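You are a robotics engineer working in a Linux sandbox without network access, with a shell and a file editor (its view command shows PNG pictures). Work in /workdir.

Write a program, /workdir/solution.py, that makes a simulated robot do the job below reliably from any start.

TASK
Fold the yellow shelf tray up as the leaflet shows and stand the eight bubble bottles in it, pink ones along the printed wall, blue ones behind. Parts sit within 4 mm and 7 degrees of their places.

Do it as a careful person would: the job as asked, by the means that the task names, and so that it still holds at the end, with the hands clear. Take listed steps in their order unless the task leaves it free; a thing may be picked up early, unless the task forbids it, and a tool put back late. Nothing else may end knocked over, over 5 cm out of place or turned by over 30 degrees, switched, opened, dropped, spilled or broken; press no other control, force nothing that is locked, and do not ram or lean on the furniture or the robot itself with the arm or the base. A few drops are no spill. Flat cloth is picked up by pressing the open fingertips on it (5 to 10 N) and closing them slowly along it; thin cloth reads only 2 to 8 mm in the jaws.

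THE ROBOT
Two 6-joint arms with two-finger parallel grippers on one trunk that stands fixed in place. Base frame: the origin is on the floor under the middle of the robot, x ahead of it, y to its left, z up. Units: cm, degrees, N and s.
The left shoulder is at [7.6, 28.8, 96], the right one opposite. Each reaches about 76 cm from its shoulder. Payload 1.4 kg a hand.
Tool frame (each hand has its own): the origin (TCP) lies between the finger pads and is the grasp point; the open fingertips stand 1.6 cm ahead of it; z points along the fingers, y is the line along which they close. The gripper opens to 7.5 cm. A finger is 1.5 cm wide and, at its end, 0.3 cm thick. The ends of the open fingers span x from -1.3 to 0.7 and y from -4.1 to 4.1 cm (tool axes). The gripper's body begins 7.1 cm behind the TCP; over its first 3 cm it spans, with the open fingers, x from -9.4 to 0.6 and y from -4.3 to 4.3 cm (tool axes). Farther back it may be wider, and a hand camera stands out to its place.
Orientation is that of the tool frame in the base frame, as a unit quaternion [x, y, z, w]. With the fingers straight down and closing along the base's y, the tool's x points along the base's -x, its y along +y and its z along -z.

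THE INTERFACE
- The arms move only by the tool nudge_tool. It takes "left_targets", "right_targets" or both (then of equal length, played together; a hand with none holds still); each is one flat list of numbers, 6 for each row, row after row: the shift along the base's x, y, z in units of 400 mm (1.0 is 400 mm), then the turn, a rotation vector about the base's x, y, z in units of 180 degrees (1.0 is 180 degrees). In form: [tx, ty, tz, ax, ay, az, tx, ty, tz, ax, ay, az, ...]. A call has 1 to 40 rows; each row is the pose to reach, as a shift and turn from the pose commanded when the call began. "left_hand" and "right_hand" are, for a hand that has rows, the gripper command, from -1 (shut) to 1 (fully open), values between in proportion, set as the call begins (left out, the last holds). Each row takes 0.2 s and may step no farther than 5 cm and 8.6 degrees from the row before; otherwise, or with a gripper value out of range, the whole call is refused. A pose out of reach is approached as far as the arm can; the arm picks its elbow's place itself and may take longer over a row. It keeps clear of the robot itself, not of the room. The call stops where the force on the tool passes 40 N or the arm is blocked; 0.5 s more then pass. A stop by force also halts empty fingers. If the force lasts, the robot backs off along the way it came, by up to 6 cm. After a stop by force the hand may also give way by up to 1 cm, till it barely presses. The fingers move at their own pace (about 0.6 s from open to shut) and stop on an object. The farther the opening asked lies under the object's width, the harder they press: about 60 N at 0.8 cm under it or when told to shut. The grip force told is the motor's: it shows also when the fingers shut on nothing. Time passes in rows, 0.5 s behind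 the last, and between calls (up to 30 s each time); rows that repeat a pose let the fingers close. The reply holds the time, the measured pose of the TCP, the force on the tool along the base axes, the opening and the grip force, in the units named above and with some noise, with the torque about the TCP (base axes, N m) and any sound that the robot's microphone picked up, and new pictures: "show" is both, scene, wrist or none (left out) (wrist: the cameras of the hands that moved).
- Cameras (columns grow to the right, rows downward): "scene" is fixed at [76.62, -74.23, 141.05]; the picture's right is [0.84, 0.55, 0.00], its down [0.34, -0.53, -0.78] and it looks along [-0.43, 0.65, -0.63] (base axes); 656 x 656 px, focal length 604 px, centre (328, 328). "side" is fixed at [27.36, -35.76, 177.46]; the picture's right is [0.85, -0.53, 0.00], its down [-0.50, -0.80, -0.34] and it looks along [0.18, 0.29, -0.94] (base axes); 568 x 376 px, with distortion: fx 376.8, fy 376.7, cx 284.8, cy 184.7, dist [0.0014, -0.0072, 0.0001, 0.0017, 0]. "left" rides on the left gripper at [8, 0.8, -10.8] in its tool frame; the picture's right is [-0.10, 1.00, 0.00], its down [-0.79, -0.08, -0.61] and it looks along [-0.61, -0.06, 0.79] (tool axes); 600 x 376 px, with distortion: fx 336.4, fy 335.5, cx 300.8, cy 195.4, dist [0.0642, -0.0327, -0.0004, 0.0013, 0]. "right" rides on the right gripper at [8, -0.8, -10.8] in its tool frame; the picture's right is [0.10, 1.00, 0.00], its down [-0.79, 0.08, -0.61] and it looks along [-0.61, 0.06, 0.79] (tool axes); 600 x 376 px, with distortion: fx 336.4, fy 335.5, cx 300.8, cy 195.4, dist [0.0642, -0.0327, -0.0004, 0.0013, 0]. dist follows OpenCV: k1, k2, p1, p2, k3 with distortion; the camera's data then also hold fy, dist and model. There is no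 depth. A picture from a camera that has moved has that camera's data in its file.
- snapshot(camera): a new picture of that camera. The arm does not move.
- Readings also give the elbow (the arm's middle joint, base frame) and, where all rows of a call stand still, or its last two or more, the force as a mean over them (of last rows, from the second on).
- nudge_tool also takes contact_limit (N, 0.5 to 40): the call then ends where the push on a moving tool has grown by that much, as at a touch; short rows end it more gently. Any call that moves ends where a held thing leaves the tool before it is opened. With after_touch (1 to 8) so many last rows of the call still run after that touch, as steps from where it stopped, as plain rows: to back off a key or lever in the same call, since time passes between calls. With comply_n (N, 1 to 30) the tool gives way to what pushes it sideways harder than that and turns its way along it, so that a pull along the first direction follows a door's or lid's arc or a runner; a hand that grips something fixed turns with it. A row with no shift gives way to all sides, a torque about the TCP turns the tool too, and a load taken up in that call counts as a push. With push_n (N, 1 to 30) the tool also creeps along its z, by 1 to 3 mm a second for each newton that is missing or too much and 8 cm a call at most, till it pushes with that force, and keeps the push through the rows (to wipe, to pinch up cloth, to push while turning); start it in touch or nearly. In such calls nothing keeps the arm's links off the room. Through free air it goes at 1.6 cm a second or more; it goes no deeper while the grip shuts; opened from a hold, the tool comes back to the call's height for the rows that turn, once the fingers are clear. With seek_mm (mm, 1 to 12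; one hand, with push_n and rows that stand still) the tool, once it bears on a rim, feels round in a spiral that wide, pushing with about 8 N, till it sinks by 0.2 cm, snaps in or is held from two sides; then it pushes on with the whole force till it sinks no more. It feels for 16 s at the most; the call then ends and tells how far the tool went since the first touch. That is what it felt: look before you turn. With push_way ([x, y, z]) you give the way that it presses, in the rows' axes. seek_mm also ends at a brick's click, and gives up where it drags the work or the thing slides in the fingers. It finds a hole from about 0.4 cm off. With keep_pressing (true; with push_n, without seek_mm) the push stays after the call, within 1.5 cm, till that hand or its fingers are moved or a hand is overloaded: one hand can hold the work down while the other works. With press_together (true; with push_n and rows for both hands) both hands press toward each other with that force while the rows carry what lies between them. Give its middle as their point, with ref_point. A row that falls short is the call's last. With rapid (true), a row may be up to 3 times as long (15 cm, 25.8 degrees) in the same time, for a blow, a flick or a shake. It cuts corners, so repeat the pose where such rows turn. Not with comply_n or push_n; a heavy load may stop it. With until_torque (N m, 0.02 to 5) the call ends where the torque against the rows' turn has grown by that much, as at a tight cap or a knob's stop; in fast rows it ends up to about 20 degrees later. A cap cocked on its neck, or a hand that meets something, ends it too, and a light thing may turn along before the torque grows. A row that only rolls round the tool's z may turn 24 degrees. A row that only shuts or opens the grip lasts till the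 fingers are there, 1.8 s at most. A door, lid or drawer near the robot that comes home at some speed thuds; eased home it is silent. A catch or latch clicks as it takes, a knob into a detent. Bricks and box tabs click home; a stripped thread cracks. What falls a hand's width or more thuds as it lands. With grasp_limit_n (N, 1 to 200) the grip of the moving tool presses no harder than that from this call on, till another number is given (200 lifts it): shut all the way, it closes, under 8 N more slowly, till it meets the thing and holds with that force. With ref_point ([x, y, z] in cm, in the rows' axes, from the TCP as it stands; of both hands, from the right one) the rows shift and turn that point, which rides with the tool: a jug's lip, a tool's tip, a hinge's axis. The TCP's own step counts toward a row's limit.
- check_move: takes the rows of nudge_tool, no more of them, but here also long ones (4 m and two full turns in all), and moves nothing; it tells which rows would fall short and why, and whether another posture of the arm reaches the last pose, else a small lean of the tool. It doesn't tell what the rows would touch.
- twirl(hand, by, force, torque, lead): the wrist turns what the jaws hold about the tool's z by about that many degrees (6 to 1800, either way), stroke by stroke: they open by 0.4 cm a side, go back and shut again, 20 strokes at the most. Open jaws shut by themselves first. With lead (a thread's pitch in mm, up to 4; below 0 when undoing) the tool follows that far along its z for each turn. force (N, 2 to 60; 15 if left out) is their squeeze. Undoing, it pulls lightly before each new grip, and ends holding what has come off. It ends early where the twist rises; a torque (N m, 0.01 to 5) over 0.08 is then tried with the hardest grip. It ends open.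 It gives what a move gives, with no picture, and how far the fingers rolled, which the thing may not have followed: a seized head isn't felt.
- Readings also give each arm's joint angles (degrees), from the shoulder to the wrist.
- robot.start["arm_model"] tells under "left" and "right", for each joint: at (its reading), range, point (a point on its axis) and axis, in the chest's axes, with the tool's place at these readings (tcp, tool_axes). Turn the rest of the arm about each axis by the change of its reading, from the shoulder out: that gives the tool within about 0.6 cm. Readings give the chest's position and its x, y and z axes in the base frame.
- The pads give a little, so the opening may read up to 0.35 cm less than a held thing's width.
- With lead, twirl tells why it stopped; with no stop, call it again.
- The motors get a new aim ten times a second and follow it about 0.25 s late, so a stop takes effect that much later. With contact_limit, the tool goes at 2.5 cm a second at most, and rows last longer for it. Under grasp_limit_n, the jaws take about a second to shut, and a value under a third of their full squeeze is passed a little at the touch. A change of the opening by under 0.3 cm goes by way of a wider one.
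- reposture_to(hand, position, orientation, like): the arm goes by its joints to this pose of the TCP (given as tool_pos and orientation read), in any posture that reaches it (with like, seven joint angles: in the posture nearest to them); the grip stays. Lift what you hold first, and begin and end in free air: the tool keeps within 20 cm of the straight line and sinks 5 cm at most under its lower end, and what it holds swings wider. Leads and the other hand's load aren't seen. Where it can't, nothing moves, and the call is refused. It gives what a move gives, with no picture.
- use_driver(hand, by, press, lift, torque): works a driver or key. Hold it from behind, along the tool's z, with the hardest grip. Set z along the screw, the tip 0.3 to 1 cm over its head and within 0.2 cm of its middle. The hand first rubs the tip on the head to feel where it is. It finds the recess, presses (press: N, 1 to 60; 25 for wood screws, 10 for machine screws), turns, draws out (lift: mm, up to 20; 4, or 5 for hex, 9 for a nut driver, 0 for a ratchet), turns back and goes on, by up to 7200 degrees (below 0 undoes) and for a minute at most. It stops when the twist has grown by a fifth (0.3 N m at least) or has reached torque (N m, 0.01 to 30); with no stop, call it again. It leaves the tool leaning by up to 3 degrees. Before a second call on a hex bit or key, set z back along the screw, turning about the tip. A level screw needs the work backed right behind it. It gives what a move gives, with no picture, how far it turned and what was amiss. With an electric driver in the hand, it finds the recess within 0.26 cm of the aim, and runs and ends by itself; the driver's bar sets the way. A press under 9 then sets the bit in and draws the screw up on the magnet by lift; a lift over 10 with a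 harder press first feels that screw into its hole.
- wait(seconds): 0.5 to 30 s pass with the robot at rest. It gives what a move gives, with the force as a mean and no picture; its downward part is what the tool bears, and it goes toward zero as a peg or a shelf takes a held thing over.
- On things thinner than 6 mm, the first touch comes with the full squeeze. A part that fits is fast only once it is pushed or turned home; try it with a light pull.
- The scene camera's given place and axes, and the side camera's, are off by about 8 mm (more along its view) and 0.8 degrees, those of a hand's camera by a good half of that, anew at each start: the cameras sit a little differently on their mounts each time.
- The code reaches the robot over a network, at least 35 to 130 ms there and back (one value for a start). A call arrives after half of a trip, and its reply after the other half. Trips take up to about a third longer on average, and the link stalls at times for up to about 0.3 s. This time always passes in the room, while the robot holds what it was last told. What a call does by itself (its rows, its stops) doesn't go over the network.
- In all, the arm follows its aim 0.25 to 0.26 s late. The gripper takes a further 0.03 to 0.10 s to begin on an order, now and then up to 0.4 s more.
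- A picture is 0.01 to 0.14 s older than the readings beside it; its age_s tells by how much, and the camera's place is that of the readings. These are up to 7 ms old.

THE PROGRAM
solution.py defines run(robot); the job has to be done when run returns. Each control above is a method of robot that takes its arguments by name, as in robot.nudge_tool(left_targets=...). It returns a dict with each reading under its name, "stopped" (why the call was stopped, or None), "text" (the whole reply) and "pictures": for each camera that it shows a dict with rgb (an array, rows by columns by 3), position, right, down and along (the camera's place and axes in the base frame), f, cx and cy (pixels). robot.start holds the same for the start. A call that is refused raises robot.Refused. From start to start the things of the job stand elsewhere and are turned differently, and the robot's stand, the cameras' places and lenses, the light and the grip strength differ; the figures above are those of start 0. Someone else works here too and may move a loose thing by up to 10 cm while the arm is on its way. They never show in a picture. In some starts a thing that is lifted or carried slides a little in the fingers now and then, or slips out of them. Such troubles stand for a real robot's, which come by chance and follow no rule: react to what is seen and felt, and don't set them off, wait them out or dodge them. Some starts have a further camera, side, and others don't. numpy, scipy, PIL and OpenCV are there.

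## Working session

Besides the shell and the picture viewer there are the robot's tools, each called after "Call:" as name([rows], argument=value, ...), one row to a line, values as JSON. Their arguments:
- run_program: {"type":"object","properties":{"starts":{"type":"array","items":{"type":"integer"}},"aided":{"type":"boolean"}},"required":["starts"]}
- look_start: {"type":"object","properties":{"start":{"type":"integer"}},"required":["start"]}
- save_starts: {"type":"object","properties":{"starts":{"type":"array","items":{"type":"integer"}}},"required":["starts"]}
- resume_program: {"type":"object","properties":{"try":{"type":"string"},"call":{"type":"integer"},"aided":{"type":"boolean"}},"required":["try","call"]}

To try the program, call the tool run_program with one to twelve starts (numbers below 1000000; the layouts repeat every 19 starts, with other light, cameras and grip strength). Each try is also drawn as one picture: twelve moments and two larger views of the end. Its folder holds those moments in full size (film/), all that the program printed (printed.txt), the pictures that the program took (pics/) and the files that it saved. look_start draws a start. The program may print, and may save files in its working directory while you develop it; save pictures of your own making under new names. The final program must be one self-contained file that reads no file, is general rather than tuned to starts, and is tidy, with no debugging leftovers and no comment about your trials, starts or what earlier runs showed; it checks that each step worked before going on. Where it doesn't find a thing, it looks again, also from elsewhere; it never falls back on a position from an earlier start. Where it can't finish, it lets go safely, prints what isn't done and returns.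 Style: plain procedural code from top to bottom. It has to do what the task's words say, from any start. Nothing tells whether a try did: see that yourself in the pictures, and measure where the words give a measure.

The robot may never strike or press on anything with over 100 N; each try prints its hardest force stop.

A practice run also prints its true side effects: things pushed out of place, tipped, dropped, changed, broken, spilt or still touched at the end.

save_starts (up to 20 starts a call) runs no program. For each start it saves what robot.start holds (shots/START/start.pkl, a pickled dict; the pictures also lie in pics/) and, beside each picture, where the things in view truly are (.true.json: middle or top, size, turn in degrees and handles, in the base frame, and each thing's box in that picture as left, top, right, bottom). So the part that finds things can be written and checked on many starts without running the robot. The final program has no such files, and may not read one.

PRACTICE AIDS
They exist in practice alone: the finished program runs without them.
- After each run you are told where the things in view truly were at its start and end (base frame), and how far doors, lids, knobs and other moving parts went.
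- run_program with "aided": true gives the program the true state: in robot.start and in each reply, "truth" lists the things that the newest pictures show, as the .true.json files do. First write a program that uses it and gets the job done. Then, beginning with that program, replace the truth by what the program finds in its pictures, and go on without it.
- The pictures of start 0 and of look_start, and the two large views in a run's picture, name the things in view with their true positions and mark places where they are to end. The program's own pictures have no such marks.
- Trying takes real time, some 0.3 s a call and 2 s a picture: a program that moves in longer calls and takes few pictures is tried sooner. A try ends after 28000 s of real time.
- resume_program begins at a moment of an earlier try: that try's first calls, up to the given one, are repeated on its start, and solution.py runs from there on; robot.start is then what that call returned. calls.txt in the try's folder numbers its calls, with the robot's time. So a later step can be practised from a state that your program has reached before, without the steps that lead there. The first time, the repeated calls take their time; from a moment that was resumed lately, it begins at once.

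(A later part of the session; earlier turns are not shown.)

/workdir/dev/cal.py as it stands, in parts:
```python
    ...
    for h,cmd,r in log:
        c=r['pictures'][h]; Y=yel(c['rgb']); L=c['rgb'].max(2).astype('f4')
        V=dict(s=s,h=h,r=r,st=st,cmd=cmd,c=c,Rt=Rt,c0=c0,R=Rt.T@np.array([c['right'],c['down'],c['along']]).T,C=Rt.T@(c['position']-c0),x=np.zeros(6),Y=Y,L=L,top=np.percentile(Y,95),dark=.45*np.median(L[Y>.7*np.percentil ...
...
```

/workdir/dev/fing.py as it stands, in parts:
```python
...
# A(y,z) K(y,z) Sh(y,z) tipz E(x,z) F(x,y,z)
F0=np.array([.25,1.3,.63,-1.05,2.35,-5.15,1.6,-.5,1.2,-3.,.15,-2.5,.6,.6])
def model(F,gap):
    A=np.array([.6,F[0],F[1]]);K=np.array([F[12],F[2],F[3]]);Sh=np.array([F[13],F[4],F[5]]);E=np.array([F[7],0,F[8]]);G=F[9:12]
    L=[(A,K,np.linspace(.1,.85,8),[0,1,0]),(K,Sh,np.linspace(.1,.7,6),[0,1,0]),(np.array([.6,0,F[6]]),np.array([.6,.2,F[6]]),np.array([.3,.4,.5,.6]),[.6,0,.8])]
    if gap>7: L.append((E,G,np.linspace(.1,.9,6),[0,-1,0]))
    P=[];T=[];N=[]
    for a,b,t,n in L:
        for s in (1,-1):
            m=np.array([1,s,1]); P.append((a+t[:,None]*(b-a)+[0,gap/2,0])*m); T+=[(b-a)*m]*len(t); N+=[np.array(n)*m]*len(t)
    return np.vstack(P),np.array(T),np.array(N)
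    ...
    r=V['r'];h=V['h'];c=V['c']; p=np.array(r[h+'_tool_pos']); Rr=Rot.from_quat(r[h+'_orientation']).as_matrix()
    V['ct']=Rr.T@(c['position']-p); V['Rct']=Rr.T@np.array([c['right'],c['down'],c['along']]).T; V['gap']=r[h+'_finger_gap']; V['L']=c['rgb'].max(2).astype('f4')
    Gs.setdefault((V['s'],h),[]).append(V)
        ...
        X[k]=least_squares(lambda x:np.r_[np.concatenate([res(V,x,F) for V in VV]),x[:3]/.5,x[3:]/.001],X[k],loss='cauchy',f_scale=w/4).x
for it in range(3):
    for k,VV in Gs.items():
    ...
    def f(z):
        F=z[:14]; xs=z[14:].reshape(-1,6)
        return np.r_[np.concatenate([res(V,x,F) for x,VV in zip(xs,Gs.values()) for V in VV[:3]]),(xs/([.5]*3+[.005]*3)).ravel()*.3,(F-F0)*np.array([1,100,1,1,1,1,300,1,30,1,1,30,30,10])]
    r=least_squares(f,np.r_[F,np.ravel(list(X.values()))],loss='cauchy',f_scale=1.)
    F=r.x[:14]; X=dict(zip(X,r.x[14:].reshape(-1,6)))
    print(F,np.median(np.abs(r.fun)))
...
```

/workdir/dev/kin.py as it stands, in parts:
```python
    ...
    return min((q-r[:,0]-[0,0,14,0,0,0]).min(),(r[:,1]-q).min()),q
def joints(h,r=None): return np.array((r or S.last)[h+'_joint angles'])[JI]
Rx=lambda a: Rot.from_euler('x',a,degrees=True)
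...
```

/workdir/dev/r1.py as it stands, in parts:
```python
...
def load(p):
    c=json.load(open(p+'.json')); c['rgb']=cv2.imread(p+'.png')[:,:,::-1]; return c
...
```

View /workdir/pics/a.png

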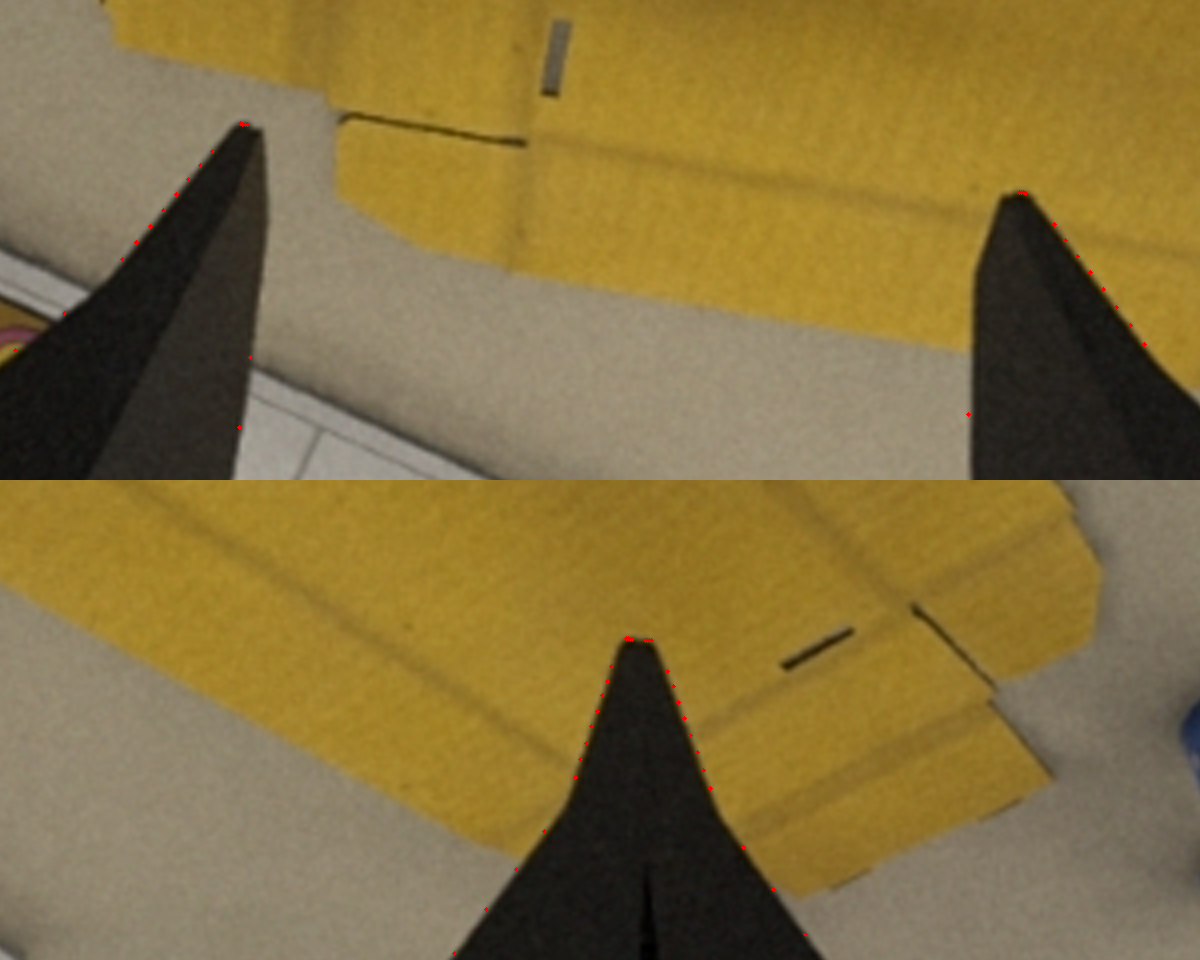

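```bash
cd /workdir; sed -i 's/^def model(F,gap):/def model(F,gap):\n    if gap<1: gap=F[14]/; s/,.6,.6\])$/,.6,.6,0])/; s/z\[:14\]; xs=z\[14:\]/z[:15]; xs=z[15:]/; s/30,30,10\])/30,30,10,1])/; s/r.x\[:14\]/r.x[:15]/; s/r.x\[14:\]/r.x[15:]/; s/for it in range(3)/for it in range(4)/' dev/fing.py; python3 dev/fing.py | tail -8
```

```text
[ 0.33  1.3   0.75 -1.12  2.4  -5.12  1.6  -1.    1.2  -4.24  0.16 -2.5   0.61  0.63 -0.21] 0.1195494774575529
[ 0.33  1.3   0.76 -1.12  2.4  -5.11  1.6  -1.01  1.2  -4.32  0.18 -2.5   0.61  0.63 -0.21] 0.11010927851872215
(0, 'left') [-0.51  0.37  0.44] [ 0.21  0.06 -0.01]
(0, 'right') [-0.38 -0.    0.61] [-0.15  0.22  0.41]
(10, 'left') [0.37 0.04 0.19] [-0.11  0.28 -0.76]
(10, 'right') [-0.27 -0.16  0.68] [ 0.1  -0.04 -0.14]
(12, 'left') [ 0.59  0.4  -0.34] [ 0.04 -0.16  0.09]
(12, 'right') [-0.17 -0.22  1.03] [-0.24  0.21 -0.22]
```

```bash
cd /workdir; mkdir -p src; cat > src/a_arms.py <<'EOF'
"""Fold a roll-end shelf tray and stand eight bottles in it.

Units are cm, degrees and N. The tray's frame has its origin on the table under the middle
of its floor, x toward the back wall, y toward the left end and z up.
"""
import cv2
import numpy as np
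from scipy import ndimage
from scipy.optimize import least_squares
from scipy.spatial.transform import Rotation

HANDS = ("left", "right")
SIDE = {"left": 1, "right": -1}
OTHER = {"left": "right", "right": "left"}
JOINTS = [0, 1, 3, 4, 5, 6]
TABLE_Z = 74.0
UP = np.array([0.0, 0.0, 1.0])
DOWN = np.diag([-1.0, 1.0, -1.0])
TIP = np.array([0.2, 0.0, 1.6])

S = {}


class Trouble(Exception):
    """A step that could not be done."""


# ---------------------------------------------------------------- geometry

def unit(v):
    v = np.asarray(v, float)
    return v / np.linalg.norm(v, axis=-1, keepdims=True)


def turn(axis, degrees):
    x, y, z = axis
    k = np.array([[0, -z, y], [z, 0, -x], [-y, x, 0]], float)
    a = np.radians(degrees)
    return np.eye(3) + np.sin(a) * k + (1 - np.cos(a)) * k @ k


def rot_x(degrees):
    return turn((1, 0, 0), degrees)


def rot_y(degrees):
    return turn((0, 1, 0), degrees)


def rot_z(degrees):
    return turn((0, 0, 1), degrees)


def rotvec(matrix):
    return Rotation.from_matrix(matrix).as_rotvec()


def from_rotvec(vector):
    return cv2.Rodrigues(np.asarray(vector, float))[0]


def pose(position, rotation=np.eye(3)):
    out = np.eye(4)
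    out[:3, :3] = rotation
    out[:3, 3] = position
    return out


def inverse(frame):
    return pose(-frame[:3, :3].T @ frame[:3, 3], frame[:3, :3].T)


def apply(frame, points):
    return np.asarray(points, float) @ frame[:3, :3].T + frame[:3, 3]


def blend(a, b, t):
    swing = from_rotvec(t * rotvec(b[:3, :3] @ a[:3, :3].T))
    return pose(a[:3, 3] + t * (b[:3, 3] - a[:3, 3]), swing @ a[:3, :3])


def apart(a, b):
    """Distance and angle between two poses."""
    angle = np.degrees(np.linalg.norm(rotvec(b[:3, :3] @ a[:3, :3].T)))
    return np.linalg.norm(b[:3, 3] - a[:3, 3]), angle


# ---------------------------------------------------------------- arms

def load_arms(start):
    chest = np.array(start["chest position"], float)
    for hand in HANDS:
        model = start["arm_model"][hand]
        axes = Rotation.from_matrix(np.array(model["tool_axes"]).T).as_matrix()
        S[hand] = {
            "at": np.array(model["at"])[JOINTS],
            "range": np.array(model["range"])[JOINTS],
            "points": np.array(model["point"])[JOINTS] + chest,
            "axes": unit(np.array(model["axis"])[JOINTS]),
            "home": pose(np.array(model["tcp"]) + chest, axes),
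            "offsets": np.zeros(7),
            "trim": np.eye(4),
            "command": reading(hand, start),
            "joints": np.array(start[hand + "_joint angles"])[JOINTS],
        }


def reading(hand, reply):
    axes = Rotation.from_quat(reply[hand + "_orientation"]).as_matrix()
    return pose(reply[hand + "_tool_pos"], axes)


def forward(hand, joints):
    """The tool's pose, with each joint's place and axis."""
    arm = S[hand]
    frame, points, axes = np.eye(4), [], []
    for point, axis, angle in zip(arm["points"], arm["axes"], joints - arm["at"]):
        points.append(apply(frame, point))
        axes.append(frame[:3, :3] @ axis)
        swing = turn(axis, angle)
        frame = frame @ pose(point - swing @ point, swing)
    return frame @ arm["home"], np.array(points), np.array(axes)


def true_joints(hand, joints, offsets=None):
    """Joint angles with their zero errors and the wrist's sag under the hand's weight."""
    offsets = S[hand]["offsets"] if offsets is None else offsets
    out = joints + offsets[:6]
    out[3] += offsets[6] * np.sin(np.radians(180 - joints[1:4].sum()))
    return out


def solve(hand, goal, joints=None):
    """Joint readings that put the tool at goal, and how far they miss it."""
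    arm = S[hand]
    if joints is None:
        dx, dy = goal[:2, 3] - arm["points"][0, :2]
        joints = np.array([np.degrees(np.arctan2(dy, dx)) * arm["axes"][0, 2], 30, 70, 50, 90, 0])
    for _ in range(30):
        tool, points, axes = forward(hand, true_joints(hand, joints))
        error = np.r_[goal[:3, 3] - tool[:3, 3], 20 * rotvec(goal[:3, :3] @ tool[:3, :3].T)]
        if np.linalg.norm(error) < 0.01:
            break
        jacobian = np.vstack([np.cross(axes, tool[:3, 3] - points).T, 20 * axes.T])
        step = np.degrees(np.linalg.solve(jacobian.T @ jacobian + np.eye(6), jacobian.T @ error))
        step *= min(1.0, 25 / np.abs(step).max())
        joints = np.clip(joints + step, *arm["range"].T)
    return joints, np.linalg.norm(error)


def room(hand, goal):
    """Degrees that the tightest joint has to spare at goal; negative out of reach."""
    joints, miss = solve(hand, goal)
    if miss > 0.05:
        return -miss
    low, high = S[hand]["range"].T
    return min((joints - low - [0, 0, 14, 0, 0, 0]).min(), (high - joints).min())


def corrected(hand, read, joints, offsets=None):
    """Where the tool truly is when the motors tell the pose read."""
    true = forward(hand, true_joints(hand, joints, offsets))[0]
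    return true @ inverse(forward(hand, joints)[0]) @ read


def tool(hand):
    joints = np.array(S["reply"][hand + "_joint angles"])[JOINTS]
    return S[hand]["trim"] @ corrected(hand, reading(hand, S["reply"]), joints)


def aim(hand):
    """Where the tool was last told to be."""
    return S[hand]["trim"] @ corrected(hand, S[hand]["command"], S[hand]["joints"])


def line(start, goal, step=3.0, swing=6.5):
    distance, angle = apart(start, goal)
    count = max(1, int(np.ceil(distance / step)), int(np.ceil(angle / swing)))
    return [blend(start, goal, (i + 1) / count) for i in range(count)]


def through(hand, goals, step=3.0, swing=6.5):
    path = [aim(hand)]
    for goal in goals:
        path += line(path[-1], goal, step, swing)
    return path[1:]


def play(paths, grips=None, hold=0, **options):
    """Run the hands through their lists of poses; returns why a call stopped, or None."""
    count = max(len(path) for path in paths.values()) + hold
    commands = {}
    for hand, path in paths.items():
        joints, commands[hand] = S[hand]["joints"], []
        for goal in path:
            joints, miss = solve(hand, inverse(S[hand]["trim"]) @ goal, joints)
            if miss > 0.3:
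                raise Trouble(f"the {hand} arm cannot reach {goal[:3, 3].round(1)}")
            commands[hand].append((forward(hand, joints)[0], joints))
        commands[hand] += commands[hand][-1:] * (count - len(path))
    for hand, gap in (grips or {}).items():
        options[hand + "_hand"] = float(np.clip(gap / 3.75 - 1, -1, 1))
    for first in range(0, count, 40):
        for hand, rows in commands.items():
            base = S[hand]["command"]
            options[hand + "_targets"] = [
                float(value) for row, _ in rows[first:first + 40]
                for value in np.r_[(row[:3, 3] - base[:3, 3]) / 40,
                                   rotvec(row[:3, :3] @ base[:3, :3].T) / np.pi]]
        reply = S["reply"] = S["robot"].nudge_tool(**options)
        for hand, rows in commands.items():
            S[hand]["command"], S[hand]["joints"] = rows[first:first + 40][-1]
            if reply["stopped"]:
                S[hand]["command"] = reading(hand, reply)
                S[hand]["joints"] = np.array(reply[hand + "_joint angles"])[JOINTS]
        if reply["stopped"]:
            return reply["stopped"]
    return None


def go(hand, *goals, step=3.0, swing=6.5, gap=None, **options):
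    grips = None if gap is None else {hand: gap}
    return play({hand: through(hand, goals, step, swing)}, grips, **options)

EOF
cat > src/b_vision.py <<'EOF'

# ---------------------------------------------------------------- cameras

def camera_pose(picture):
    axes = np.column_stack([picture["right"], picture["down"], picture["along"]])
    return pose(picture["position"], Rotation.from_matrix(axes).as_matrix())


def project(picture, points):
    """Pixels of points given in the camera's frame."""
    depth = np.maximum(points[..., 2], 0.5)
    x, y = np.clip(points[..., 0] / depth, -9, 9), np.clip(points[..., 1] / depth, -9, 9)
    k1, k2, p1, p2, k3 = picture.get("dist", np.zeros(5))
    r = np.minimum(x * x + y * y, 1.4)
    gain = 1 + r * (k1 + r * (k2 + r * k3))
    u = picture["f"] * (x * gain + 2 * p1 * x * y + p2 * (r + 2 * x * x)) + picture["cx"]
    v = picture.get("fy", picture["f"]) * (y * gain + p1 * (r + 2 * y * y) + 2 * p2 * x * y)
    return np.stack([u, v + picture["cy"]], -1)


def sample(image, pixels, outside=np.nan):
    return ndimage.map_coordinates(image, [pixels[..., 1], pixels[..., 0]], order=1, cval=outside)


def make_view(picture):
    rgb = picture["rgb"].astype(np.float32)
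    red, green, blue = rgb[..., 0], rgb[..., 1], rgb[..., 2]
    view = dict(picture, light=rgb.max(2), pose=camera_pose(picture))
    view["yellow"] = 0.8 * np.minimum(red, 1.25 * green) - blue
    view["card"] = (view["yellow"] > 0.27 * view["light"] + 3) & (green > 0.55 * red) & (green < 1.05 * red)
    return view


def hand_view(hand, reply):
    view = make_view(reply["pictures"][hand])
    view.update(hand=hand, read=reading(hand, reply), gap=reply[hand + "_finger_gap"],
                joints=np.array(reply[hand + "_joint angles"])[JOINTS])
    return view


def snap(camera):
    reply = S["reply"] = S["robot"].snapshot(camera=camera)
    if camera in HANDS:
        return hand_view(camera, reply)
    return make_view(reply["pictures"][camera])


def hand_camera(view, offsets=None):
    hand = view["hand"]
    return corrected(hand, view["read"], view["joints"], offsets) @ S[hand]["mount"]


def edge_normals(view, points, tangents, outward):
    """Pixels of edge points given in the camera's frame, with the edges' outward normals."""
    pixels = project(view, points)
    along = project(view, points + 0.02 * tangents) - pixels
    normals = unit(along[:, ::-1] * [1, -1] + 1e-9)
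    side = ((project(view, points + 0.02 * outward) - pixels) * normals).sum(1)
    return pixels, normals * np.where(side < 0, -1, 1)[:, None]


def find_steps(image, pixels, normals, reach):
    """The steepest fall of the image along each normal: its offset, and its height."""
    offsets = np.arange(-reach - 2, reach + 2.01, 0.5)
    profile = sample(image, pixels[:, None] + offsets[:, None] * normals[:, None])
    fall = np.nan_to_num(profile[:, :-4] - profile[:, 4:])
    best = np.clip((fall * (1 - 0.3 * np.abs(offsets[2:-2]) / (reach + 1))).argmax(1), 1, fall.shape[1] - 2)
    before, peak, after = (fall[np.arange(len(best)), best + i] for i in (-1, 0, 1))
    fine = np.clip(0.5 * (before - after) / np.minimum(before - 2 * peak + after, -1e-6), -1, 1)
    offset = offsets[best + 2] + 0.5 * fine
    return offset, np.where(np.abs(offset) <= reach, peak, 0)


FINGER_EDGES = (
    ((0.6, 0.33, 1.3), (0.61, 0.76, -1.12), np.linspace(0.1, 0.85, 8), (0, 1, 0)),
    ((0.61, 0.76, -1.12), (0.63, 2.4, -5.11), np.linspace(0.1, 0.7, 6), (0, 1, 0)),
    ((0.6, 0.0, 1.6), (0.6, 0.2, 1.6), np.linspace(0.4, 0.8, 4), (0.6, 0, 0.8)),
    ((-1.01, 0.0, 1.2), (-4.32, 0.18, -2.5), np.linspace(0.1, 0.9, 6), (0, -1, 0)),
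)


def fit_mount(views):
    """The hand camera's pose in the tool's frame, from the outline of the open fingers."""
    nominal = inverse(views[0]["read"]) @ views[0]["pose"]
    points, tangents, outward = [], [], []
    for a, b, shares, normal in FINGER_EDGES:
        a, b = np.array(a), np.array(b)
        for mirror in ([1, 1, 1], [1, -1, 1]):
            points += list((a + shares[:, None] * (b - a) + [0, views[0]["gap"] / 2, 0]) * mirror)
            tangents += [(b - a) * mirror] * len(shares)
            outward += [np.array(normal) * mirror] * len(shares)
    points, tangents, outward = np.array(points), np.array(tangents), np.array(outward)
    dark = -np.minimum(np.max([view["light"] for view in views], 0), 140)

    def mount(x):
        return pose(nominal[:3, 3] + x[:3], from_rotvec(x[3:]) @ nominal[:3, :3])

    x = np.zeros(6)
    for reach in (30, 18, 10, 5, 3):
        to_camera = inverse(mount(x))
        axes = to_camera[:3, :3].T
        pixels, normals = edge_normals(views[0], apply(to_camera, points), tangents @ axes, outward @ axes)
        offset, height = find_steps(dark, pixels, normals, reach)
        found = pixels + offset[:, None] * normals

        def misfit(x):
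            error = ((project(views[0], apply(inverse(mount(x)), points)) - found) * normals).sum(1)
            return np.r_[error[height > 20], x[:3] / 2, x[3:] / (0.002 if reach > 5 else 0.015)]

        x = least_squares(misfit, x, loss="cauchy", f_scale=reach / 4).x
    return mount(x), (np.abs(offset[height > 20]) < 1).sum()


# ---------------------------------------------------------------- the tray's shape

CARD = 0.15
WALL_HINGE, WALL_EDGE = 5.44, 10.35
EAR_HINGE, EAR_EDGE = 10.2, 15.24
END_HINGE, TOP_HINGE, INNER_HINGE, INNER_EDGE = 10.52, 15.43, 16.11, 20.82


def make_panels():
    """Each panel's parent, hinge point, hinge axis and outline on the flat blank."""
    panels = {"floor": (None, None, None, np.array([(1, 1), (-1, 1), (-1, -1), (1, -1)]) * (WALL_HINGE, END_HINGE))}
    for sx in (1, -1):
        outline = [(WALL_HINGE, -10.3), (WALL_EDGE, -10.3), (WALL_EDGE, 10.3), (WALL_HINGE, 10.3)]
        panels["wall", sx] = ("floor", (sx * WALL_HINGE, 0), (0, -sx, 0), np.array(outline) * (sx, 1))
        for sy in (1, -1):
            outline = [(5.65, EAR_HINGE), (10.15, EAR_HINGE), (9.98, 12.73), (8.55, EAR_EDGE), (6.0, EAR_EDGE), (5.65, 14.9)]
            panels["ear", sx, sy] = (("wall", sx), (0, sy * EAR_HINGE), (sy, 0, 0), np.array(outline) * (sx, sy))
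    for sy in (1, -1):
        parent = "floor"
        for name, near, far, near_width, far_width in (
                ("outer", END_HINGE, TOP_HINGE, 5.45, 5.45), ("top", TOP_HINGE, INNER_HINGE, 5.2, 5.2),
                ("inner", INNER_HINGE, INNER_EDGE, 5.18, 4.89)):
            outline = [(-near_width, near), (near_width, near), (far_width, far), (-far_width, far)]
            panels[name, sy] = (parent, (0, sy * near), (sy, 0, 0), np.array(outline) * (1, sy))
            parent = (name, sy)
    return panels


def make_edge_points(panels):
    """Points along all panel edges and slot rims: panel, place, tangent, outward way, is a slot."""
    outlines = [(name, panel[3], False) for name, panel in panels.items()]
    slot = np.array([(1.72, 9.65), (3.99, 9.65), (3.99, 10.1), (1.72, 10.1)])
    outlines += [("floor", slot * (sx, sy), True) for sx in (1, -1) for sy in (1, -1)]
    rows = []
    for name, outline, is_slot in outlines:
        for a, b in zip(outline, np.roll(outline, -1, 0)):
            tangent = unit(b - a)
            normal = np.array([tangent[1], -tangent[0]])
            normal *= np.sign(normal @ (a - outline.mean(0))) * (-1 if is_slot else 1)
            count = int(np.linalg.norm(b - a) / 0.55 + 0.5)
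            for share in (np.arange(count) + 1) / (count + 1):
                point = a + share * (b - a)
                on_tab = name[0] == "inner" and abs(point[1]) > INNER_EDGE - 0.01 and 1.6 < abs(point[0]) < 4.1
                if not on_tab:
                    rows.append([list(panels).index(name), *point, CARD / 2, *tangent, 0, *normal, 0, is_slot])
    rows = np.array(rows)
    return rows[:, 0].astype(int), rows[:, 1:4], rows[:, 4:7], rows[:, 7:10], rows[:, 10] > 0


PANELS = make_panels()
FOLDS = list(PANELS)[1:]
EDGE_PANEL, EDGE_POINT, EDGE_TANGENT, EDGE_OUTWARD, EDGE_IS_SLOT = make_edge_points(PANELS)


def panel_frames(angles):
    """For each panel, the map from the flat blank to the tray folded by these angles."""
    frames = {"floor": np.eye(4)}
    for name in FOLDS:
        parent, point, axis, _ = PANELS[name]
        point, swing = np.array([*point, CARD / 2]), turn(axis, angles[name])
        frames[name] = frames[parent] @ pose(point - swing @ point, swing)
    return frames


def outlines(angles):
    frames = panel_frames(angles)
    return [apply(frames[name], np.c_[panel[3], np.full(len(panel[3]), CARD / 2)]) for name, panel in PANELS.items()]


def edge_points(angles, chosen=slice(None)):
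    frames = np.array(list(panel_frames(angles).values()))[EDGE_PANEL[chosen]]
    points, tangents, outward = (np.einsum("nij,nj->ni", frames[:, :3, :3], v[chosen])
                                 for v in (EDGE_POINT, EDGE_TANGENT, EDGE_OUTWARD))
    return points + frames[:, :3, 3], tangents, outward


def tray_frame(place):
    return pose((place[0], place[1], TABLE_Z), rot_z(place[2]))


def draw_panels(view, to_camera, shapes):
    mask = np.zeros(view["light"].shape, np.uint8)
    shares = np.linspace(0, 1, 6, endpoint=False)[:, None, None]
    for shape in shapes:
        dense = (shape + shares * (np.roll(shape, -1, 0) - shape)).transpose(1, 0, 2).reshape(-1, 3)
        cv2.fillPoly(mask, [np.round(project(view, apply(to_camera, dense)) * 16).astype(np.int32)], 1, shift=4)
    return mask


def match_outline(view, to_camera, angles, reach):
    """Pair the model's outline with the card's: edge indices, found pixels and normals."""
    points, tangents, outward = edge_points(angles)
    points, axes = apply(to_camera, points), to_camera[:3, :3].T
    pixels, normals = edge_normals(view, points, tangents @ axes, outward @ axes)
    shapes = outlines(angles)
    raised = draw_panels(view, to_camera, shapes[1:]).astype(np.float32)
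    whole = np.maximum(raised, draw_panels(view, to_camera, shapes[:1]))
    free = (sample(whole, pixels + 2 * normals) < 0.5) & (sample(whole, pixels + 4 * normals) < 0.5)
    free = np.where(EDGE_IS_SLOT, (sample(raised, pixels) < 0.5) & (reach <= 4), free) & (points[:, 2] > 3)
    offset, height = find_steps(view["yellow"], pixels, normals, reach)
    found = pixels + offset[:, None] * normals
    inside = sample(view["light"], found - 2.5 * normals)
    beyond = sample(view["light"], found + np.where(EDGE_IS_SLOT, 1.5, 3.5)[:, None] * normals)
    on_card = sample(view["card"].astype(np.float32), found - 2.5 * normals) > 0.5
    good = free & on_card & (height > 0.14 * inside) & (beyond > 0.45 * inside)
    return np.flatnonzero(good), found[good], normals[good]


def outline_misfit(view, to_camera, angles, matches):
    chosen, found, normals = matches
    pixels = project(view, apply(to_camera, edge_points(angles, chosen)[0]))
    return ((pixels - found) * normals).sum(1)


def top_view(view, camera, z, xs, ys):
    """The card mask as seen on a level plane: 1 card, -1 something else, 0 unseen or dark."""
    grid = np.stack([*np.meshgrid(xs, ys), np.full((len(ys), len(xs)), z)], -1)
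    points = apply(inverse(camera), grid)
    image = np.where(view["card"], 1.0, np.where(view["light"] > 70, -1.0, 0.0))
    return (sample(image, project(view, points), 0) * (points[..., 2] > 3)).astype(np.float32)


def search_blank(views, cameras):
    """Rough place of the flat blank, and the share of it that the views show."""
    cell, half = 0.5, 48
    xs, ys = np.arange(-10, 100, cell), np.arange(-65, 65, cell)
    votes = np.clip(sum(top_view(v, c, TABLE_Z, xs, ys) for v, c in zip(views, cameras)), -0.5, 1)
    shapes, best = outlines(dict.fromkeys(FOLDS, 0.0)), (-np.inf, None)
    for yaw in np.arange(-90, 90, 1.5):
        stencil = np.zeros((2 * half + 1,) * 2, np.float32)
        for shape in shapes:
            cv2.fillPoly(stencil, [np.round(((shape @ rot_z(yaw).T)[:, :2] / cell + half) * 16).astype(np.int32)], 1, shift=4)
        rim = cv2.dilate(stencil, np.ones((7, 7))) - stencil
        scores = cv2.matchTemplate(votes, stencil - 0.7 * rim, cv2.TM_CCORR) / stencil.sum()
        _, score, _, (column, row) = cv2.minMaxLoc(scores)
        if score > best[0]:
            best = (score, np.array([xs[column + half], ys[row + half], yaw]))
    return best[1], best[0]


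def shifted(camera, x, about):
    """The camera turned by x[3:] about a point and moved by x[:3]."""
    swing = from_rotvec(x[3:6])
    return pose(about - swing @ about + x[:3], swing) @ camera


def fit_camera(view, camera, place, angles, reaches):
    """Correct a camera's pose on the tray as it is believed to lie; also gives the matches."""
    tray, x = tray_frame(place), np.zeros(6)
    for reach in reaches:
        matches = match_outline(view, inverse(shifted(camera, x, tray[:3, 3])) @ tray, angles, reach)

        def misfit(x):
            to_camera = inverse(shifted(camera, x, tray[:3, 3])) @ tray
            return np.r_[outline_misfit(view, to_camera, angles, matches), x[:3] * reach / 8, x[3:] * reach * 4]

        x = least_squares(misfit, x, loss="cauchy", f_scale=reach / 4).x
    return shifted(camera, x, tray[:3, 3]), matches


def calibrate(sightings):
    """Fit both arms' joint errors and the blank's place to views of the flat blank."""
    flat = dict.fromkeys(FOLDS, 0.0)
    spread = np.array([1.0, 2, 2, 2, 2, 2, 0.6])
    usual = np.array([0, 0, 0, 0, 0, 0, 1.0])

    def misfit(x):
        offsets = dict(zip(HANDS, x[3:].reshape(2, 7)))
        out = [(offsets[hand] - usual) / spread for hand in HANDS]
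        for view, in_tray in sightings:
            seen = tray_frame(x) @ in_tray
            model = hand_camera(view, offsets[view["hand"]])
            point = apply(inverse(in_tray), np.zeros(3))
            out += [(apply(model, point) - apply(seen, point)) / 0.12,
                    np.degrees(rotvec(model[:3, :3] @ seen[:3, :3].T)) / 0.3]
        return np.concatenate(out)

    fit = least_squares(misfit, np.r_[S["place"], S["left"]["offsets"], S["right"]["offsets"]], loss="soft_l1", f_scale=2)
    S["place"], S["angles"] = fit.x[:3], flat
    S["left"]["offsets"], S["right"]["offsets"] = fit.x[3:].reshape(2, 7)
    return np.sqrt(np.mean(fit.fun[14:] ** 2))

EOF
cat > dev/t_search.py <<'EOF'
exec(open('src/a_arms.py').read()+open('src/b_vision.py').read())
import pickle,json,time
for s in range(19):
    st=pickle.load(open(f'shots/{s}/start.pkl','rb'))
    T=[t for t in json.load(open(f'shots/{s}/pics/000_scene.true.json'))['things']+json.load(open(f'shots/{s}/pics/000_side.true.json'))['things'] if t['name']=='yellow shelf tray'][0]
    tr=np.array(T['centre'][:2]+[T['yaw']+90])
    V={k:make_view(p) for k,p in st['pictures'].items()}
    o=[]
    for ks in (['scene'],['scene','left','right'],list(V)):
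        t=time.time(); p,sc=search_blank([V[k] for k in ks],[V[k]['pose'] for k in ks]); o.append(f'{(p-tr).round(1)} {sc:.2f}')
    print(s,*o,round(time.time()-t,2))
EOF
python3 dev/t_search.py
```

```text
0 [-0.5 -1.7 -1.5] 1.02 [-0.5 -1.7  0. ] 1.04 [-0.5 -1.2  0. ] 1.03 0.1
1 [-1.5 -0.9 -0.5] 1.06 [-1.  -0.4 -0.5] 0.98 [ 0.  -0.4 -2. ] 1.02 0.11
2 [ 2.1 -0.8 -1. ] 1.04 [ 2.1 -0.8 -1. ] 1.04 [ 1.6 -0.8 -1. ] 1.00 0.1
3 [2.3 0.7 0.5] 1.00 [1.3 0.7 0.5] 0.87 [0.3 0.2 0.5] 0.99 0.1
4 [ 1.1  0.2 -1. ] 1.03 [ 1.1  0.2 -1. ] 0.97 [0.1 1.2 0.5] 1.03 0.1
5 [ 0.2 -1.2  1.5] 0.86 [ 0.2 -0.7  0. ] 0.91 [ 0.2 -0.2  0. ] 0.99 0.1
6 [ 1.4 -0.4 -0.5] 1.05 [ 0.9 -1.9 -2. ] 1.00 [ 0.4 -1.4 -2. ] 0.99 0.1
7 [-1.4  0.5 -1.5] 0.89 [-0.4 -0.5  0. ] 0.96 [-0.4  0.5  0. ] 0.99 0.1
8 [ 3.6 -1.1  0.5] 0.63 [ 0.1 -0.1 -1. ] 0.86 [ 0.6 -0.6  0.5] 0.96 0.1
9 [ 0.6 -0.3  1. ] 1.02 [ 0.6 -0.3 -0.5] 0.99 [ 0.6 -0.3  1. ] 1.04 0.11
10 [-0.6  2.4  0.5] 1.04 [ 1.4 -0.1  3.5] 0.97 [-0.1  0.4  0.5] 0.93 0.1
11 [-0.2  1.   1.5] 0.65 [0.3 2.  1.5] 0.88 [0.3 1.  1.5] 0.94 0.1
12 [-1.8  0.6  0. ] 1.06 [-0.3 -1.4  0. ] 0.96 [-0.3 -0.9  0. ] 0.98 0.1
13 [ 1.2 -1.6  1. ] 1.04 [ 1.2 -1.6 -0.5] 0.97 [ 0.7 -1.6  1. ] 0.93 0.1
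14 [0.8 0.6 1.5] 1.03 [0.8 0.6 1.5] 0.99 [0.8 0.6 1.5] 1.02 0.1
15 [2.3 0.4 1. ] 1.04 [1.8 0.4 1. ] 0.81 [0.3 0.9 1. ] 0.98 0.1
16 [-1.2 -0.6 -1.5] 1.03 [-1.2 -0.6 -1.5] 1.02 [-0.7  0.4 -3. ] 0.99 0.1
17 [-0.4 -0.2  0.5] 0.60 [-0.4  0.3  0.5] 0.84 [ 0.1 -0.2  0.5] 0.94 0.1
18 [-0.7  2.1  1.5] 1.00 [-0.2  1.6  0. ] 1.02 [-0.7  1.6  1.5] 0.98 0.1
```

```bash
cd /workdir; cat > dev/x_common.py <<'EOF'

import pickle, base64, zlib
np.set_printoptions(suppress=True,precision=2,linewidth=200)
class Counting:
    def __init__(s,r,n=0): s.r=r; s.n=n; s.start=r.start; s.Refused=r.Refused
    def __getattr__(s,k):
        f=getattr(s.r,k)
        def g(*a,**kw):
            s.n+=1; out=f(*a,**kw)
            if out.get('stopped'): print('  STOP call',s.n,out['stopped'])
            if 'sound' in out['text'] or 'heard' in out['text']: print('  SOUND call',s.n,[l for l in out['text'].split('\n') if 'sound' in l or 'heard' in l])
            return out
        return g
def checkpoint(name):
    d={k:v for k,v in S.items() if k not in('robot','reply')}; d['n']=S['robot'].n
    pickle.dump(d,open(f'ck_{name}.pkl','wb')); print('checkpoint',name,'call',d['n'])
def restore(robot):
    S.update(pickle.loads(zlib.decompress(base64.b64decode(STATE)))); S['robot']=Counting(robot,S['n']); S['reply']=robot.start
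def T(): return tray_frame(S['place'])
def lean(az,tilt,roll=0,side=0): return rot_z(az)@rot_y(-tilt)@rot_x(side)@DOWN@rot_z(roll)
def at(p,R,tip=TIP):
    return T()@pose(np.array(p,float)-R@tip,R)
def tip_in_tray(h,tip=TIP): return apply(inverse(T())@tool(h),tip)
def truth(r=None):
    r=r or S['reply']; o={}
    for t in r.get('truth',[]):
        if 'yellow' in t['name']:
            n=''.join(w[0] for w in t['name'].split()[3:])
            o[n or 'T']=t['now'] if n else (t['centre'],t['yaw'],t['tilt'])
    return o
def say(tag,h):
    r=S['reply']; print(S['robot'].n,tag,h[0],'tip',tip_in_tray(h),'cmd',apply(inverse(T())@aim(h),TIP),'F',np.array(r[h+'_force'])@T()[:3,:3],{k:v for k,v in truth().items() if v!=0 and (k!='T' or S.get('lastT')!=v)})
    S['lastT']=truth().get('T',S.get('lastT'))
def azim(h,p):
    w=apply(T(),p); return np.degrees(np.arctan2(w[1]-30*SIDE[h],w[0]-6))-S['place'][2]
def park(h): return pose((27,36*SIDE[h],97),rot_y(-15)@DOWN)
def survey(robot):
    S['robot']=Counting(robot); S['reply']=robot.start; load_arms(robot.start)
    V=[make_view(p) for p in robot.start['pictures'].values()]
    S['place'],sc=search_blank(V,[v['pose'] for v in V])
    play({h:through(h,[park(h)],4.5,8) for h in HANDS},{h:7.5 for h in HANDS})
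    sight=[]; flat=dict.fromkeys(FOLDS,0.)
    for h in HANDS:
        s=SIDE[h]; views=[]
        for p,da,tilt,roll in [((3,0,17),0,12,0),((2,2*s,9),0,15,-45*s),((0,0,8),0,25,30*s),((0,2*s,16),0,15,0)]:
            az=azim(h,p)
            while room(h,at(p,lean(az,tilt,roll)))<4: tilt+=3
            go(h,at(p,lean(az,tilt,roll)),step=4.5,swing=8,hold=1); views.append(snap(h))
        go(h,park(h),step=4.5,swing=8)
        S[h]['mount'],n=fit_mount(views); print(h,'mount',S[h]['mount'][:3,3],n)
        for v in views:
            cam=hand_camera(v)
            if v is views[0]: pl,_=search_blank([v],[cam]); cam=T()@inverse(tray_frame(pl))@cam; c0=cam@inverse(hand_camera(v))
            cam,m=fit_camera(v,c0@hand_camera(v),S['place'],flat,(25,15,8,4,3))
            e=outline_misfit(v,inverse(cam)@T(),flat,m); print(len(e),np.median(np.abs(e)).round(2),end='; ')
            sight.append((v,inverse(T())@cam))
    print('rms',calibrate(sight),S['place'],S['left']['offsets'],S['right']['offsets'])
def camtip(h,angles=None):
    v=snap(h); cam,m=fit_camera(v,S[h]['trim']@hand_camera(v),S['place'],angles or S['angles'],(8,4,3))
    t=apply(inverse(T())@cam@inverse(S[h]['mount']),TIP); print('  camtip',h[0],t,'model',tip_in_tray(h),len(m[0])); return t
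EOF
cat > dev/e2.py <<'EOF'
def run(robot):
    survey(robot); checkpoint('survey')
    h='left'; R=lean(azim(h,(0,3,0)),25)
    go(h,at((0,3,14),R),at((0,3,1.5),R),gap=0,hold=1); say('above',h); camtip(h)
    for z in (.8,.4,0,-.4,-.8,-1.2):
        go(h,at((0,3,z),R),step=.4,hold=1); say('press',h)
    camtip(h); checkpoint('held')
    h='right'; R=lean(0,35)
    go(h,at((-11.5,-5,14),R),at((-11.5,-5,1.5),R),gap=0,hold=1); say('above',h); camtip(h)
    for z in (.8,.4,0,-.4):
        go(h,at((-11.5,-5,z),R),step=.4,hold=1); say('press',h)
    camtip(h); checkpoint('front')
EOF
cat > mk.sh <<'EOF'
#!/bin/bash
# mk.sh experiment [checkpoint]
cat src/a_arms.py src/b_vision.py dev/x_common.py > solution.py
if [ -n "$2" ]; then python3 -c "
import base64,zlib,sys; print('STATE='+repr(base64.b64encode(zlib.compress(open('$2','rb').read())).decode()))" >> solution.py; fi
cat $1 >> solution.py
EOF
chmod +x mk.sh; ./mk.sh dev/e2.py
```

```text
(no output)
```

Call:
run_program(starts=[12], aided=true)

```text
start 12: the program crashed; ended at 4 s after 3 calls; force stops 0; side effects: none; picture: runs/004_start12/film.png
truly, at the start (base frame, cm): yellow shelf tray middle [41.3, 5.9, 74.1], turned -96.0 degrees; small bubble bottle middle [30.9, 36.8, 79.9], turned -14.0 degrees; small bubble bottle middle [32.9, -22.4, 79.9], turned -9.0 degrees; small bubble bottle middle [32.3, 43.9, 79.9], turned 5.0 degrees; small bubble bottle middle [36.4, -37.4, 79.9], turned 78.0 degrees; small bubble bottle middle [43.8, -26.0, 79.9], turned 88.0 degrees; small bubble bottle middle [38.5, 32.4, 79.9], turned 24.0 degrees; small bubble bottle middle [57.7, -31.5, 79.9], turned -5.0 degrees; small bubble bottle middle [56.7, 45.2, 79.9], turned 160.0 degrees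; yellow shelf tray left front ear middle [35.0, 19.3, 74.1], turned to -0.0 degrees (shut 90.0, open 0.0); yellow shelf tray right front ear middle [32.2, -5.7, 74.1], turned to 0.0 degrees (shut 90.0, open 0.0); yellow shelf tray right inner wall middle [39.2, -12.5, 74.1], turned to -0.0 degrees (shut 90.0, open 0.0); yellow shelf tray right wall top middle [39.5, -9.8, 74.1], turned to -0.0 degrees (shut 90.0, open 0.0); yellow shelf tray left outer wall middle [42.8, 18.9, 74.1], turned to 0.0 degrees (shut 90.0, open 0.0); yellow shelf tray left wall top middle [43.1, 21.6, 74.1], turned to -0.0 degrees (shut 90.0, open 0.0); yellow shelf tray right outer wall middle [39.8, -7.0, 74.1], turned to 0.0 degrees (shut 90.0, open 0.0)
truly, at the end (base frame, cm): yellow shelf tray middle [41.3, 5.9, 74.1], turned -96.0 degrees; small bubble bottle middle [30.9, 36.8, 79.9], turned -14.0 degrees; small bubble bottle middle [32.9, -22.4, 79.9], turned -9.0 degrees; small bubble bottle middle [32.3, 43.9, 79.9], turned 5.0 degrees; small bubble bottle middle [36.4, -37.4, 79.9], turned 78.0 degrees; small bubble bottle middle [43.8, -26.0, 79.9], turned 88.0 degrees; small bubble bottle middle [38.5, 32.4, 79.9], turned 24.0 degrees; small bubble bottle middle [57.7, -31.5, 79.9], turned -5.0 degrees; small bubble bottle middle [56.7, 45.2, 79.9], turned 160.0 degrees; yellow shelf tray back wall middle [49.2, 5.0, 74.1], turned to -0.0 degrees (shut 90.0, open 0.0); yellow shelf tray front wall middle [33.4, 6.8, 74.1], turned to -0.0 degrees (shut 90.0, open 0.0); yellow shelf tray right outer wall middle [39.8, -7.0, 74.1], turned to 0.0 degrees (shut 90.0, open 0.0); yellow shelf tray right back ear middle [47.6, -7.4, 74.1], turned to -0.0 degrees (shut 90.0, open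 0.0); yellow shelf tray left outer wall middle [42.8, 18.9, 74.1], turned to 0.0 degrees (shut 90.0, open 0.0); yellow shelf tray left back ear middle [50.4, 17.5, 74.1], turned to 0.0 degrees (shut 90.0, open 0.0); yellow shelf tray right wall top middle [39.5, -9.8, 74.1], turned to -0.0 degrees (shut 90.0, open 0.0)
truly, parts that move: yellow shelf tray left front ear turns from 90 (shut) to 0 (open) degrees: -0 at the start, -0 to -0 on the way, -0 at the end; yellow shelf tray right front ear turns from 90 (shut) to 0 (open) degrees: 0 at the start, 0 to 0 on the way, 0 at the end; yellow shelf tray right inner wall turns from 90 (shut) to 0 (open) degrees: -0 at the start, -0 to -0 on the way, -0 at the end; yellow shelf tray right wall top turns from 90 (shut) to 0 (open) degrees: -0 at the start, -0 to -0 on the way, -0 at the end; yellow shelf tray left outer wall turns from 90 (shut) to 0 (open) degrees: 0 at the start, 0 to 0 on the way, 0 at the end; yellow shelf tray left wall top turns from 90 (shut) to 0 (open) degrees: -0 at the start, -0 to -0 on the way, -0 at the end; yellow shelf tray right outer wall turns from 90 (shut) to 0 (open) degrees: 0 at the start, 0 to 0 on the way, 0 at the end; yellow shelf tray left inner wall turns from 90 (shut) to 0 (open) degrees: -0 at the start, -0 to -0 on the way, -0 at the end
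Traceback (most recent call last):
  File "solution.py", line 581, in run
    survey(robot); checkpoint('survey')
    ~~~~~~^^^^^^^
  File "solution.py", line 567, in survey
    go(h,at(p,lean(az,tilt,roll)),step=4.5,swing=8,hold=1); views.append(snap(h))
                                                                         ~~~~^^^
  File "solution.py", line 268, in snap
    return hand_view(camera, reply)
  File "solution.py", line 260, in hand_view
    view.update(hand=hand, read=reading(hand, reply), gap=reply[hand + "_finger_gap"],
                                ~~~~~~~^^^^^^^^^^^^^
  File "solution.py", line 109, in reading
    axes = Rotation.from_quat(reply[hand + "_orientation"]).as_matrix()
                              ~~~~~^^^^^^^^^^^^^^^^^^^^^^^
KeyError: 'left_orientation'
```

```bash
cd /workdir; python3 - <<'EOF'
s=open('src/b_vision.py').read()
a=s.index('def snap(camera):'); b=s.index('def hand_camera')
s=s[:a]+'''def snap(camera):
    if camera not in HANDS:
        return make_view(S["robot"].snapshot(camera=camera)["pictures"][camera])
    S["reply"] = S["robot"].nudge_tool(**{camera + "_targets": [0.0] * 6}, show="wrist")
    return hand_view(camera, S["reply"])


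'''+s[b:]
open('src/b_vision.py','w').write(s)
EOF
./mk.sh dev/e2.py
```

```text
(no output)
```

Call:
run_program(starts=[12], aided=true)

```text
start 12: the program ran to its end; ended at 55 s after 35 calls; force stops 0; side effects: shelf tray is still touched; picture: runs/005_start12/film.png
truly, at the start (base frame, cm): yellow shelf tray middle [41.3, 5.9, 74.1], turned -96.0 degrees; small bubble bottle middle [30.9, 36.8, 79.9], turned -14.0 degrees; small bubble bottle middle [32.9, -22.4, 79.9], turned -9.0 degrees; small bubble bottle middle [32.3, 43.9, 79.9], turned 5.0 degrees; small bubble bottle middle [36.4, -37.4, 79.9], turned 78.0 degrees; small bubble bottle middle [43.8, -26.0, 79.9], turned 88.0 degrees; small bubble bottle middle [38.5, 32.4, 79.9], turned 24.0 degrees; small bubble bottle middle [57.7, -31.5, 79.9], turned -5.0 degrees; small bubble bottle middle [56.7, 45.2, 79.9], turned 160.0 degrees; yellow shelf tray left front ear middle [35.0, 19.3, 74.1], turned to -0.0 degrees (shut 90.0, open 0.0); yellow shelf tray right front ear middle [32.2, -5.7, 74.1], turned to 0.0 degrees (shut 90.0, open 0.0); yellow shelf tray right inner wall middle [39.2, -12.5, 74.1], turned to -0.0 degrees (shut 90.0, open 0.0); yellow shelf tray right wall top middle [39.5, -9.8, 74.1], turned to -0.0 degrees (shut 90.0, open 0.0); yellow shelf tray left outer wall middle [42.8, 18.9, 74.1], turned to 0.0 degrees (shut 90.0, open 0.0); yellow shelf tray left wall top middle [43.1, 21.6, 74.1], turned to -0.0 degrees (shut 90.0, open 0.0); yellow shelf tray right outer wall middle [39.8, -7.0, 74.1], turned to 0.0 degrees (shut 90.0, open 0.0)
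truly, at the end (base frame, cm): yellow shelf tray middle [41.3, 5.9, 74.1], turned -97.0 degrees; small bubble bottle middle [30.9, 36.8, 79.9], turned -14.0 degrees; small bubble bottle middle [32.9, -22.4, 79.9], turned -9.0 degrees; small bubble bottle middle [32.3, 43.9, 79.9], turned 5.0 degrees; small bubble bottle middle [36.4, -37.4, 79.9], turned 78.0 degrees; small bubble bottle middle [43.8, -26.0, 79.9], turned 88.0 degrees; small bubble bottle middle [38.5, 32.4, 79.9], turned 24.0 degrees; small bubble bottle middle [57.7, -31.5, 79.9], turned -5.0 degrees; small bubble bottle middle [56.7, 45.2, 79.9], turned 160.0 degrees; yellow shelf tray front wall middle [33.5, 6.8, 74.1], turned to 0.0 degrees (shut 90.0, open 0.0); yellow shelf tray back wall middle [49.2, 5.0, 74.1], turned to 0.0 degrees (shut 90.0, open 0.0); yellow shelf tray left outer wall middle [42.8, 18.8, 74.1], turned to 0.0 degrees (shut 90.0, open 0.0); yellow shelf tray left front ear middle [35.0, 19.3, 74.1], turned to 0.0 degrees (shut 90.0, open 0.0); yellow shelf tray left back ear middle [50.5, 17.5, 74.1], turned to 0.0 degrees (shut 90.0, open 0.0); yellow shelf tray left wall top middle [43.1, 21.6, 74.2], turned to -0.0 degrees (shut 90.0, open 0.0); yellow shelf tray left inner wall middle [43.4, 24.3, 74.2], turned to -0.0 degrees (shut 90.0, open 0.0)
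truly, parts that move: yellow shelf tray left front ear turns from 90 (shut) to 0 (open) degrees: -0 at the start, -0 to -0 on the way, 0 at the end; yellow shelf tray right front ear turns from 90 (shut) to 0 (open) degrees: 0 at the start, 0 to 0 on the way, 0 at the end; yellow shelf tray right inner wall turns from 90 (shut) to 0 (open) degrees: -0 at the start, -0 to -0 on the way, -0 at the end; yellow shelf tray right wall top turns from 90 (shut) to 0 (open) degrees: -0 at the start, -0 to -0 on the way, -0 at the end; yellow shelf tray left outer wall turns from 90 (shut) to 0 (open) degrees: 0 at the start, 0 to 0 on the way, 0 at the end; yellow shelf tray left wall top turns from 90 (shut) to 0 (open) degrees: -0 at the start, -0 to -0 on the way, -0 at the end; yellow shelf tray right outer wall turns from 90 (shut) to 0 (open) degrees: 0 at the start, 0 to 0 on the way, 0 at the end; yellow shelf tray left inner wall turns from 90 (shut) to 0 (open) degrees: -0 at the start, -0 to -0 on the way, -0 at the end
left mount [  8.53   1.1  -11.1 ] 48
108 0.07; 96 0.11; 106 0.09; 122 0.07; right mount [ 7.87 -1.04 -9.71] 48
85 0.09; 93 0.11; 102 0.07; 102 0.07; rms 0.5153147838520247 [41.43  6.86 -4.88] [-0.81  0.66 -0.18  1.22  2.11 -1.38  0.99] [ 1.13 -0.09  0.63 -2.96 -0.56 -0.63  1.  ]
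checkpoint survey call 19
20 above l tip [-0.18  2.84  1.57] cmd [-0.   3.   1.5] F [-0.57 -0.35  0.8 ] {'T': ([41.3, 5.9, 74.1], -96.0, 0)}
  camtip l [0.08 2.73 1.63] model [-0.12  2.81  1.59] 84
22 press l tip [-0.1   2.85  0.9 ] cmd [-0.   3.   0.8] F [-0.22  0.28  0.7 ] {}
23 press l tip [-0.17  2.96  0.52] cmd [-0.   3.   0.4] F [0.09 0.11 0.6 ] {}
24 press l tip [-0.23  2.99  0.23] cmd [-0.  3.  0.] F [-1.92  0.14  6.4 ] {}
25 press l tip [-0.27  2.97  0.12] cmd [-0.   3.  -0.4] F [-4.88  3.1  16.3 ] {}
26 press l tip [-0.3   2.95  0.02] cmd [-0.   3.  -0.8] F [-8.55  3.79 27.3 ] {}
27 press l tip [-0.42  3.02 -0.27] cmd [-0.   3.  -1.2] F [-8.59  4.19 30.7 ] {}
  camtip l [-0.41  2.89  0.08] model [-0.42  3.02 -0.27] 2
checkpoint held call 28
29 above r tip [-11.65  -5.04  13.35] cmd [-11.5  -5.    1.5] F [-0.12  0.19  0.9 ] {}
  camtip r [-11.63  -5.07  13.38] model [-11.63  -5.05  13.35] 118
31 press r tip [-11.76  -5.18  12.69] cmd [-11.5  -5.    0.8] F [-0.59 -0.15  0.3 ] {}
32 press r tip [-11.71  -5.16  12.36] cmd [-11.5  -5.    0.4] F [0.45 0.64 1.5 ] {}
33 press r tip [-11.69  -5.16  11.97] cmd [-11.5  -5.    0. ] F [ 0.23 -0.38  0.7 ] {'T': ([41.3, 5.9, 74.1], -97.0, 0)}
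34 press r tip [-11.79  -5.18  11.58] cmd [-11.5  -5.   -0.4] F [-0.46 -0.44  0.9 ] {}
  camtip r [-11.74  -5.21  11.61] model [-11.75  -5.18  11.58] 129
checkpoint front call 35
```

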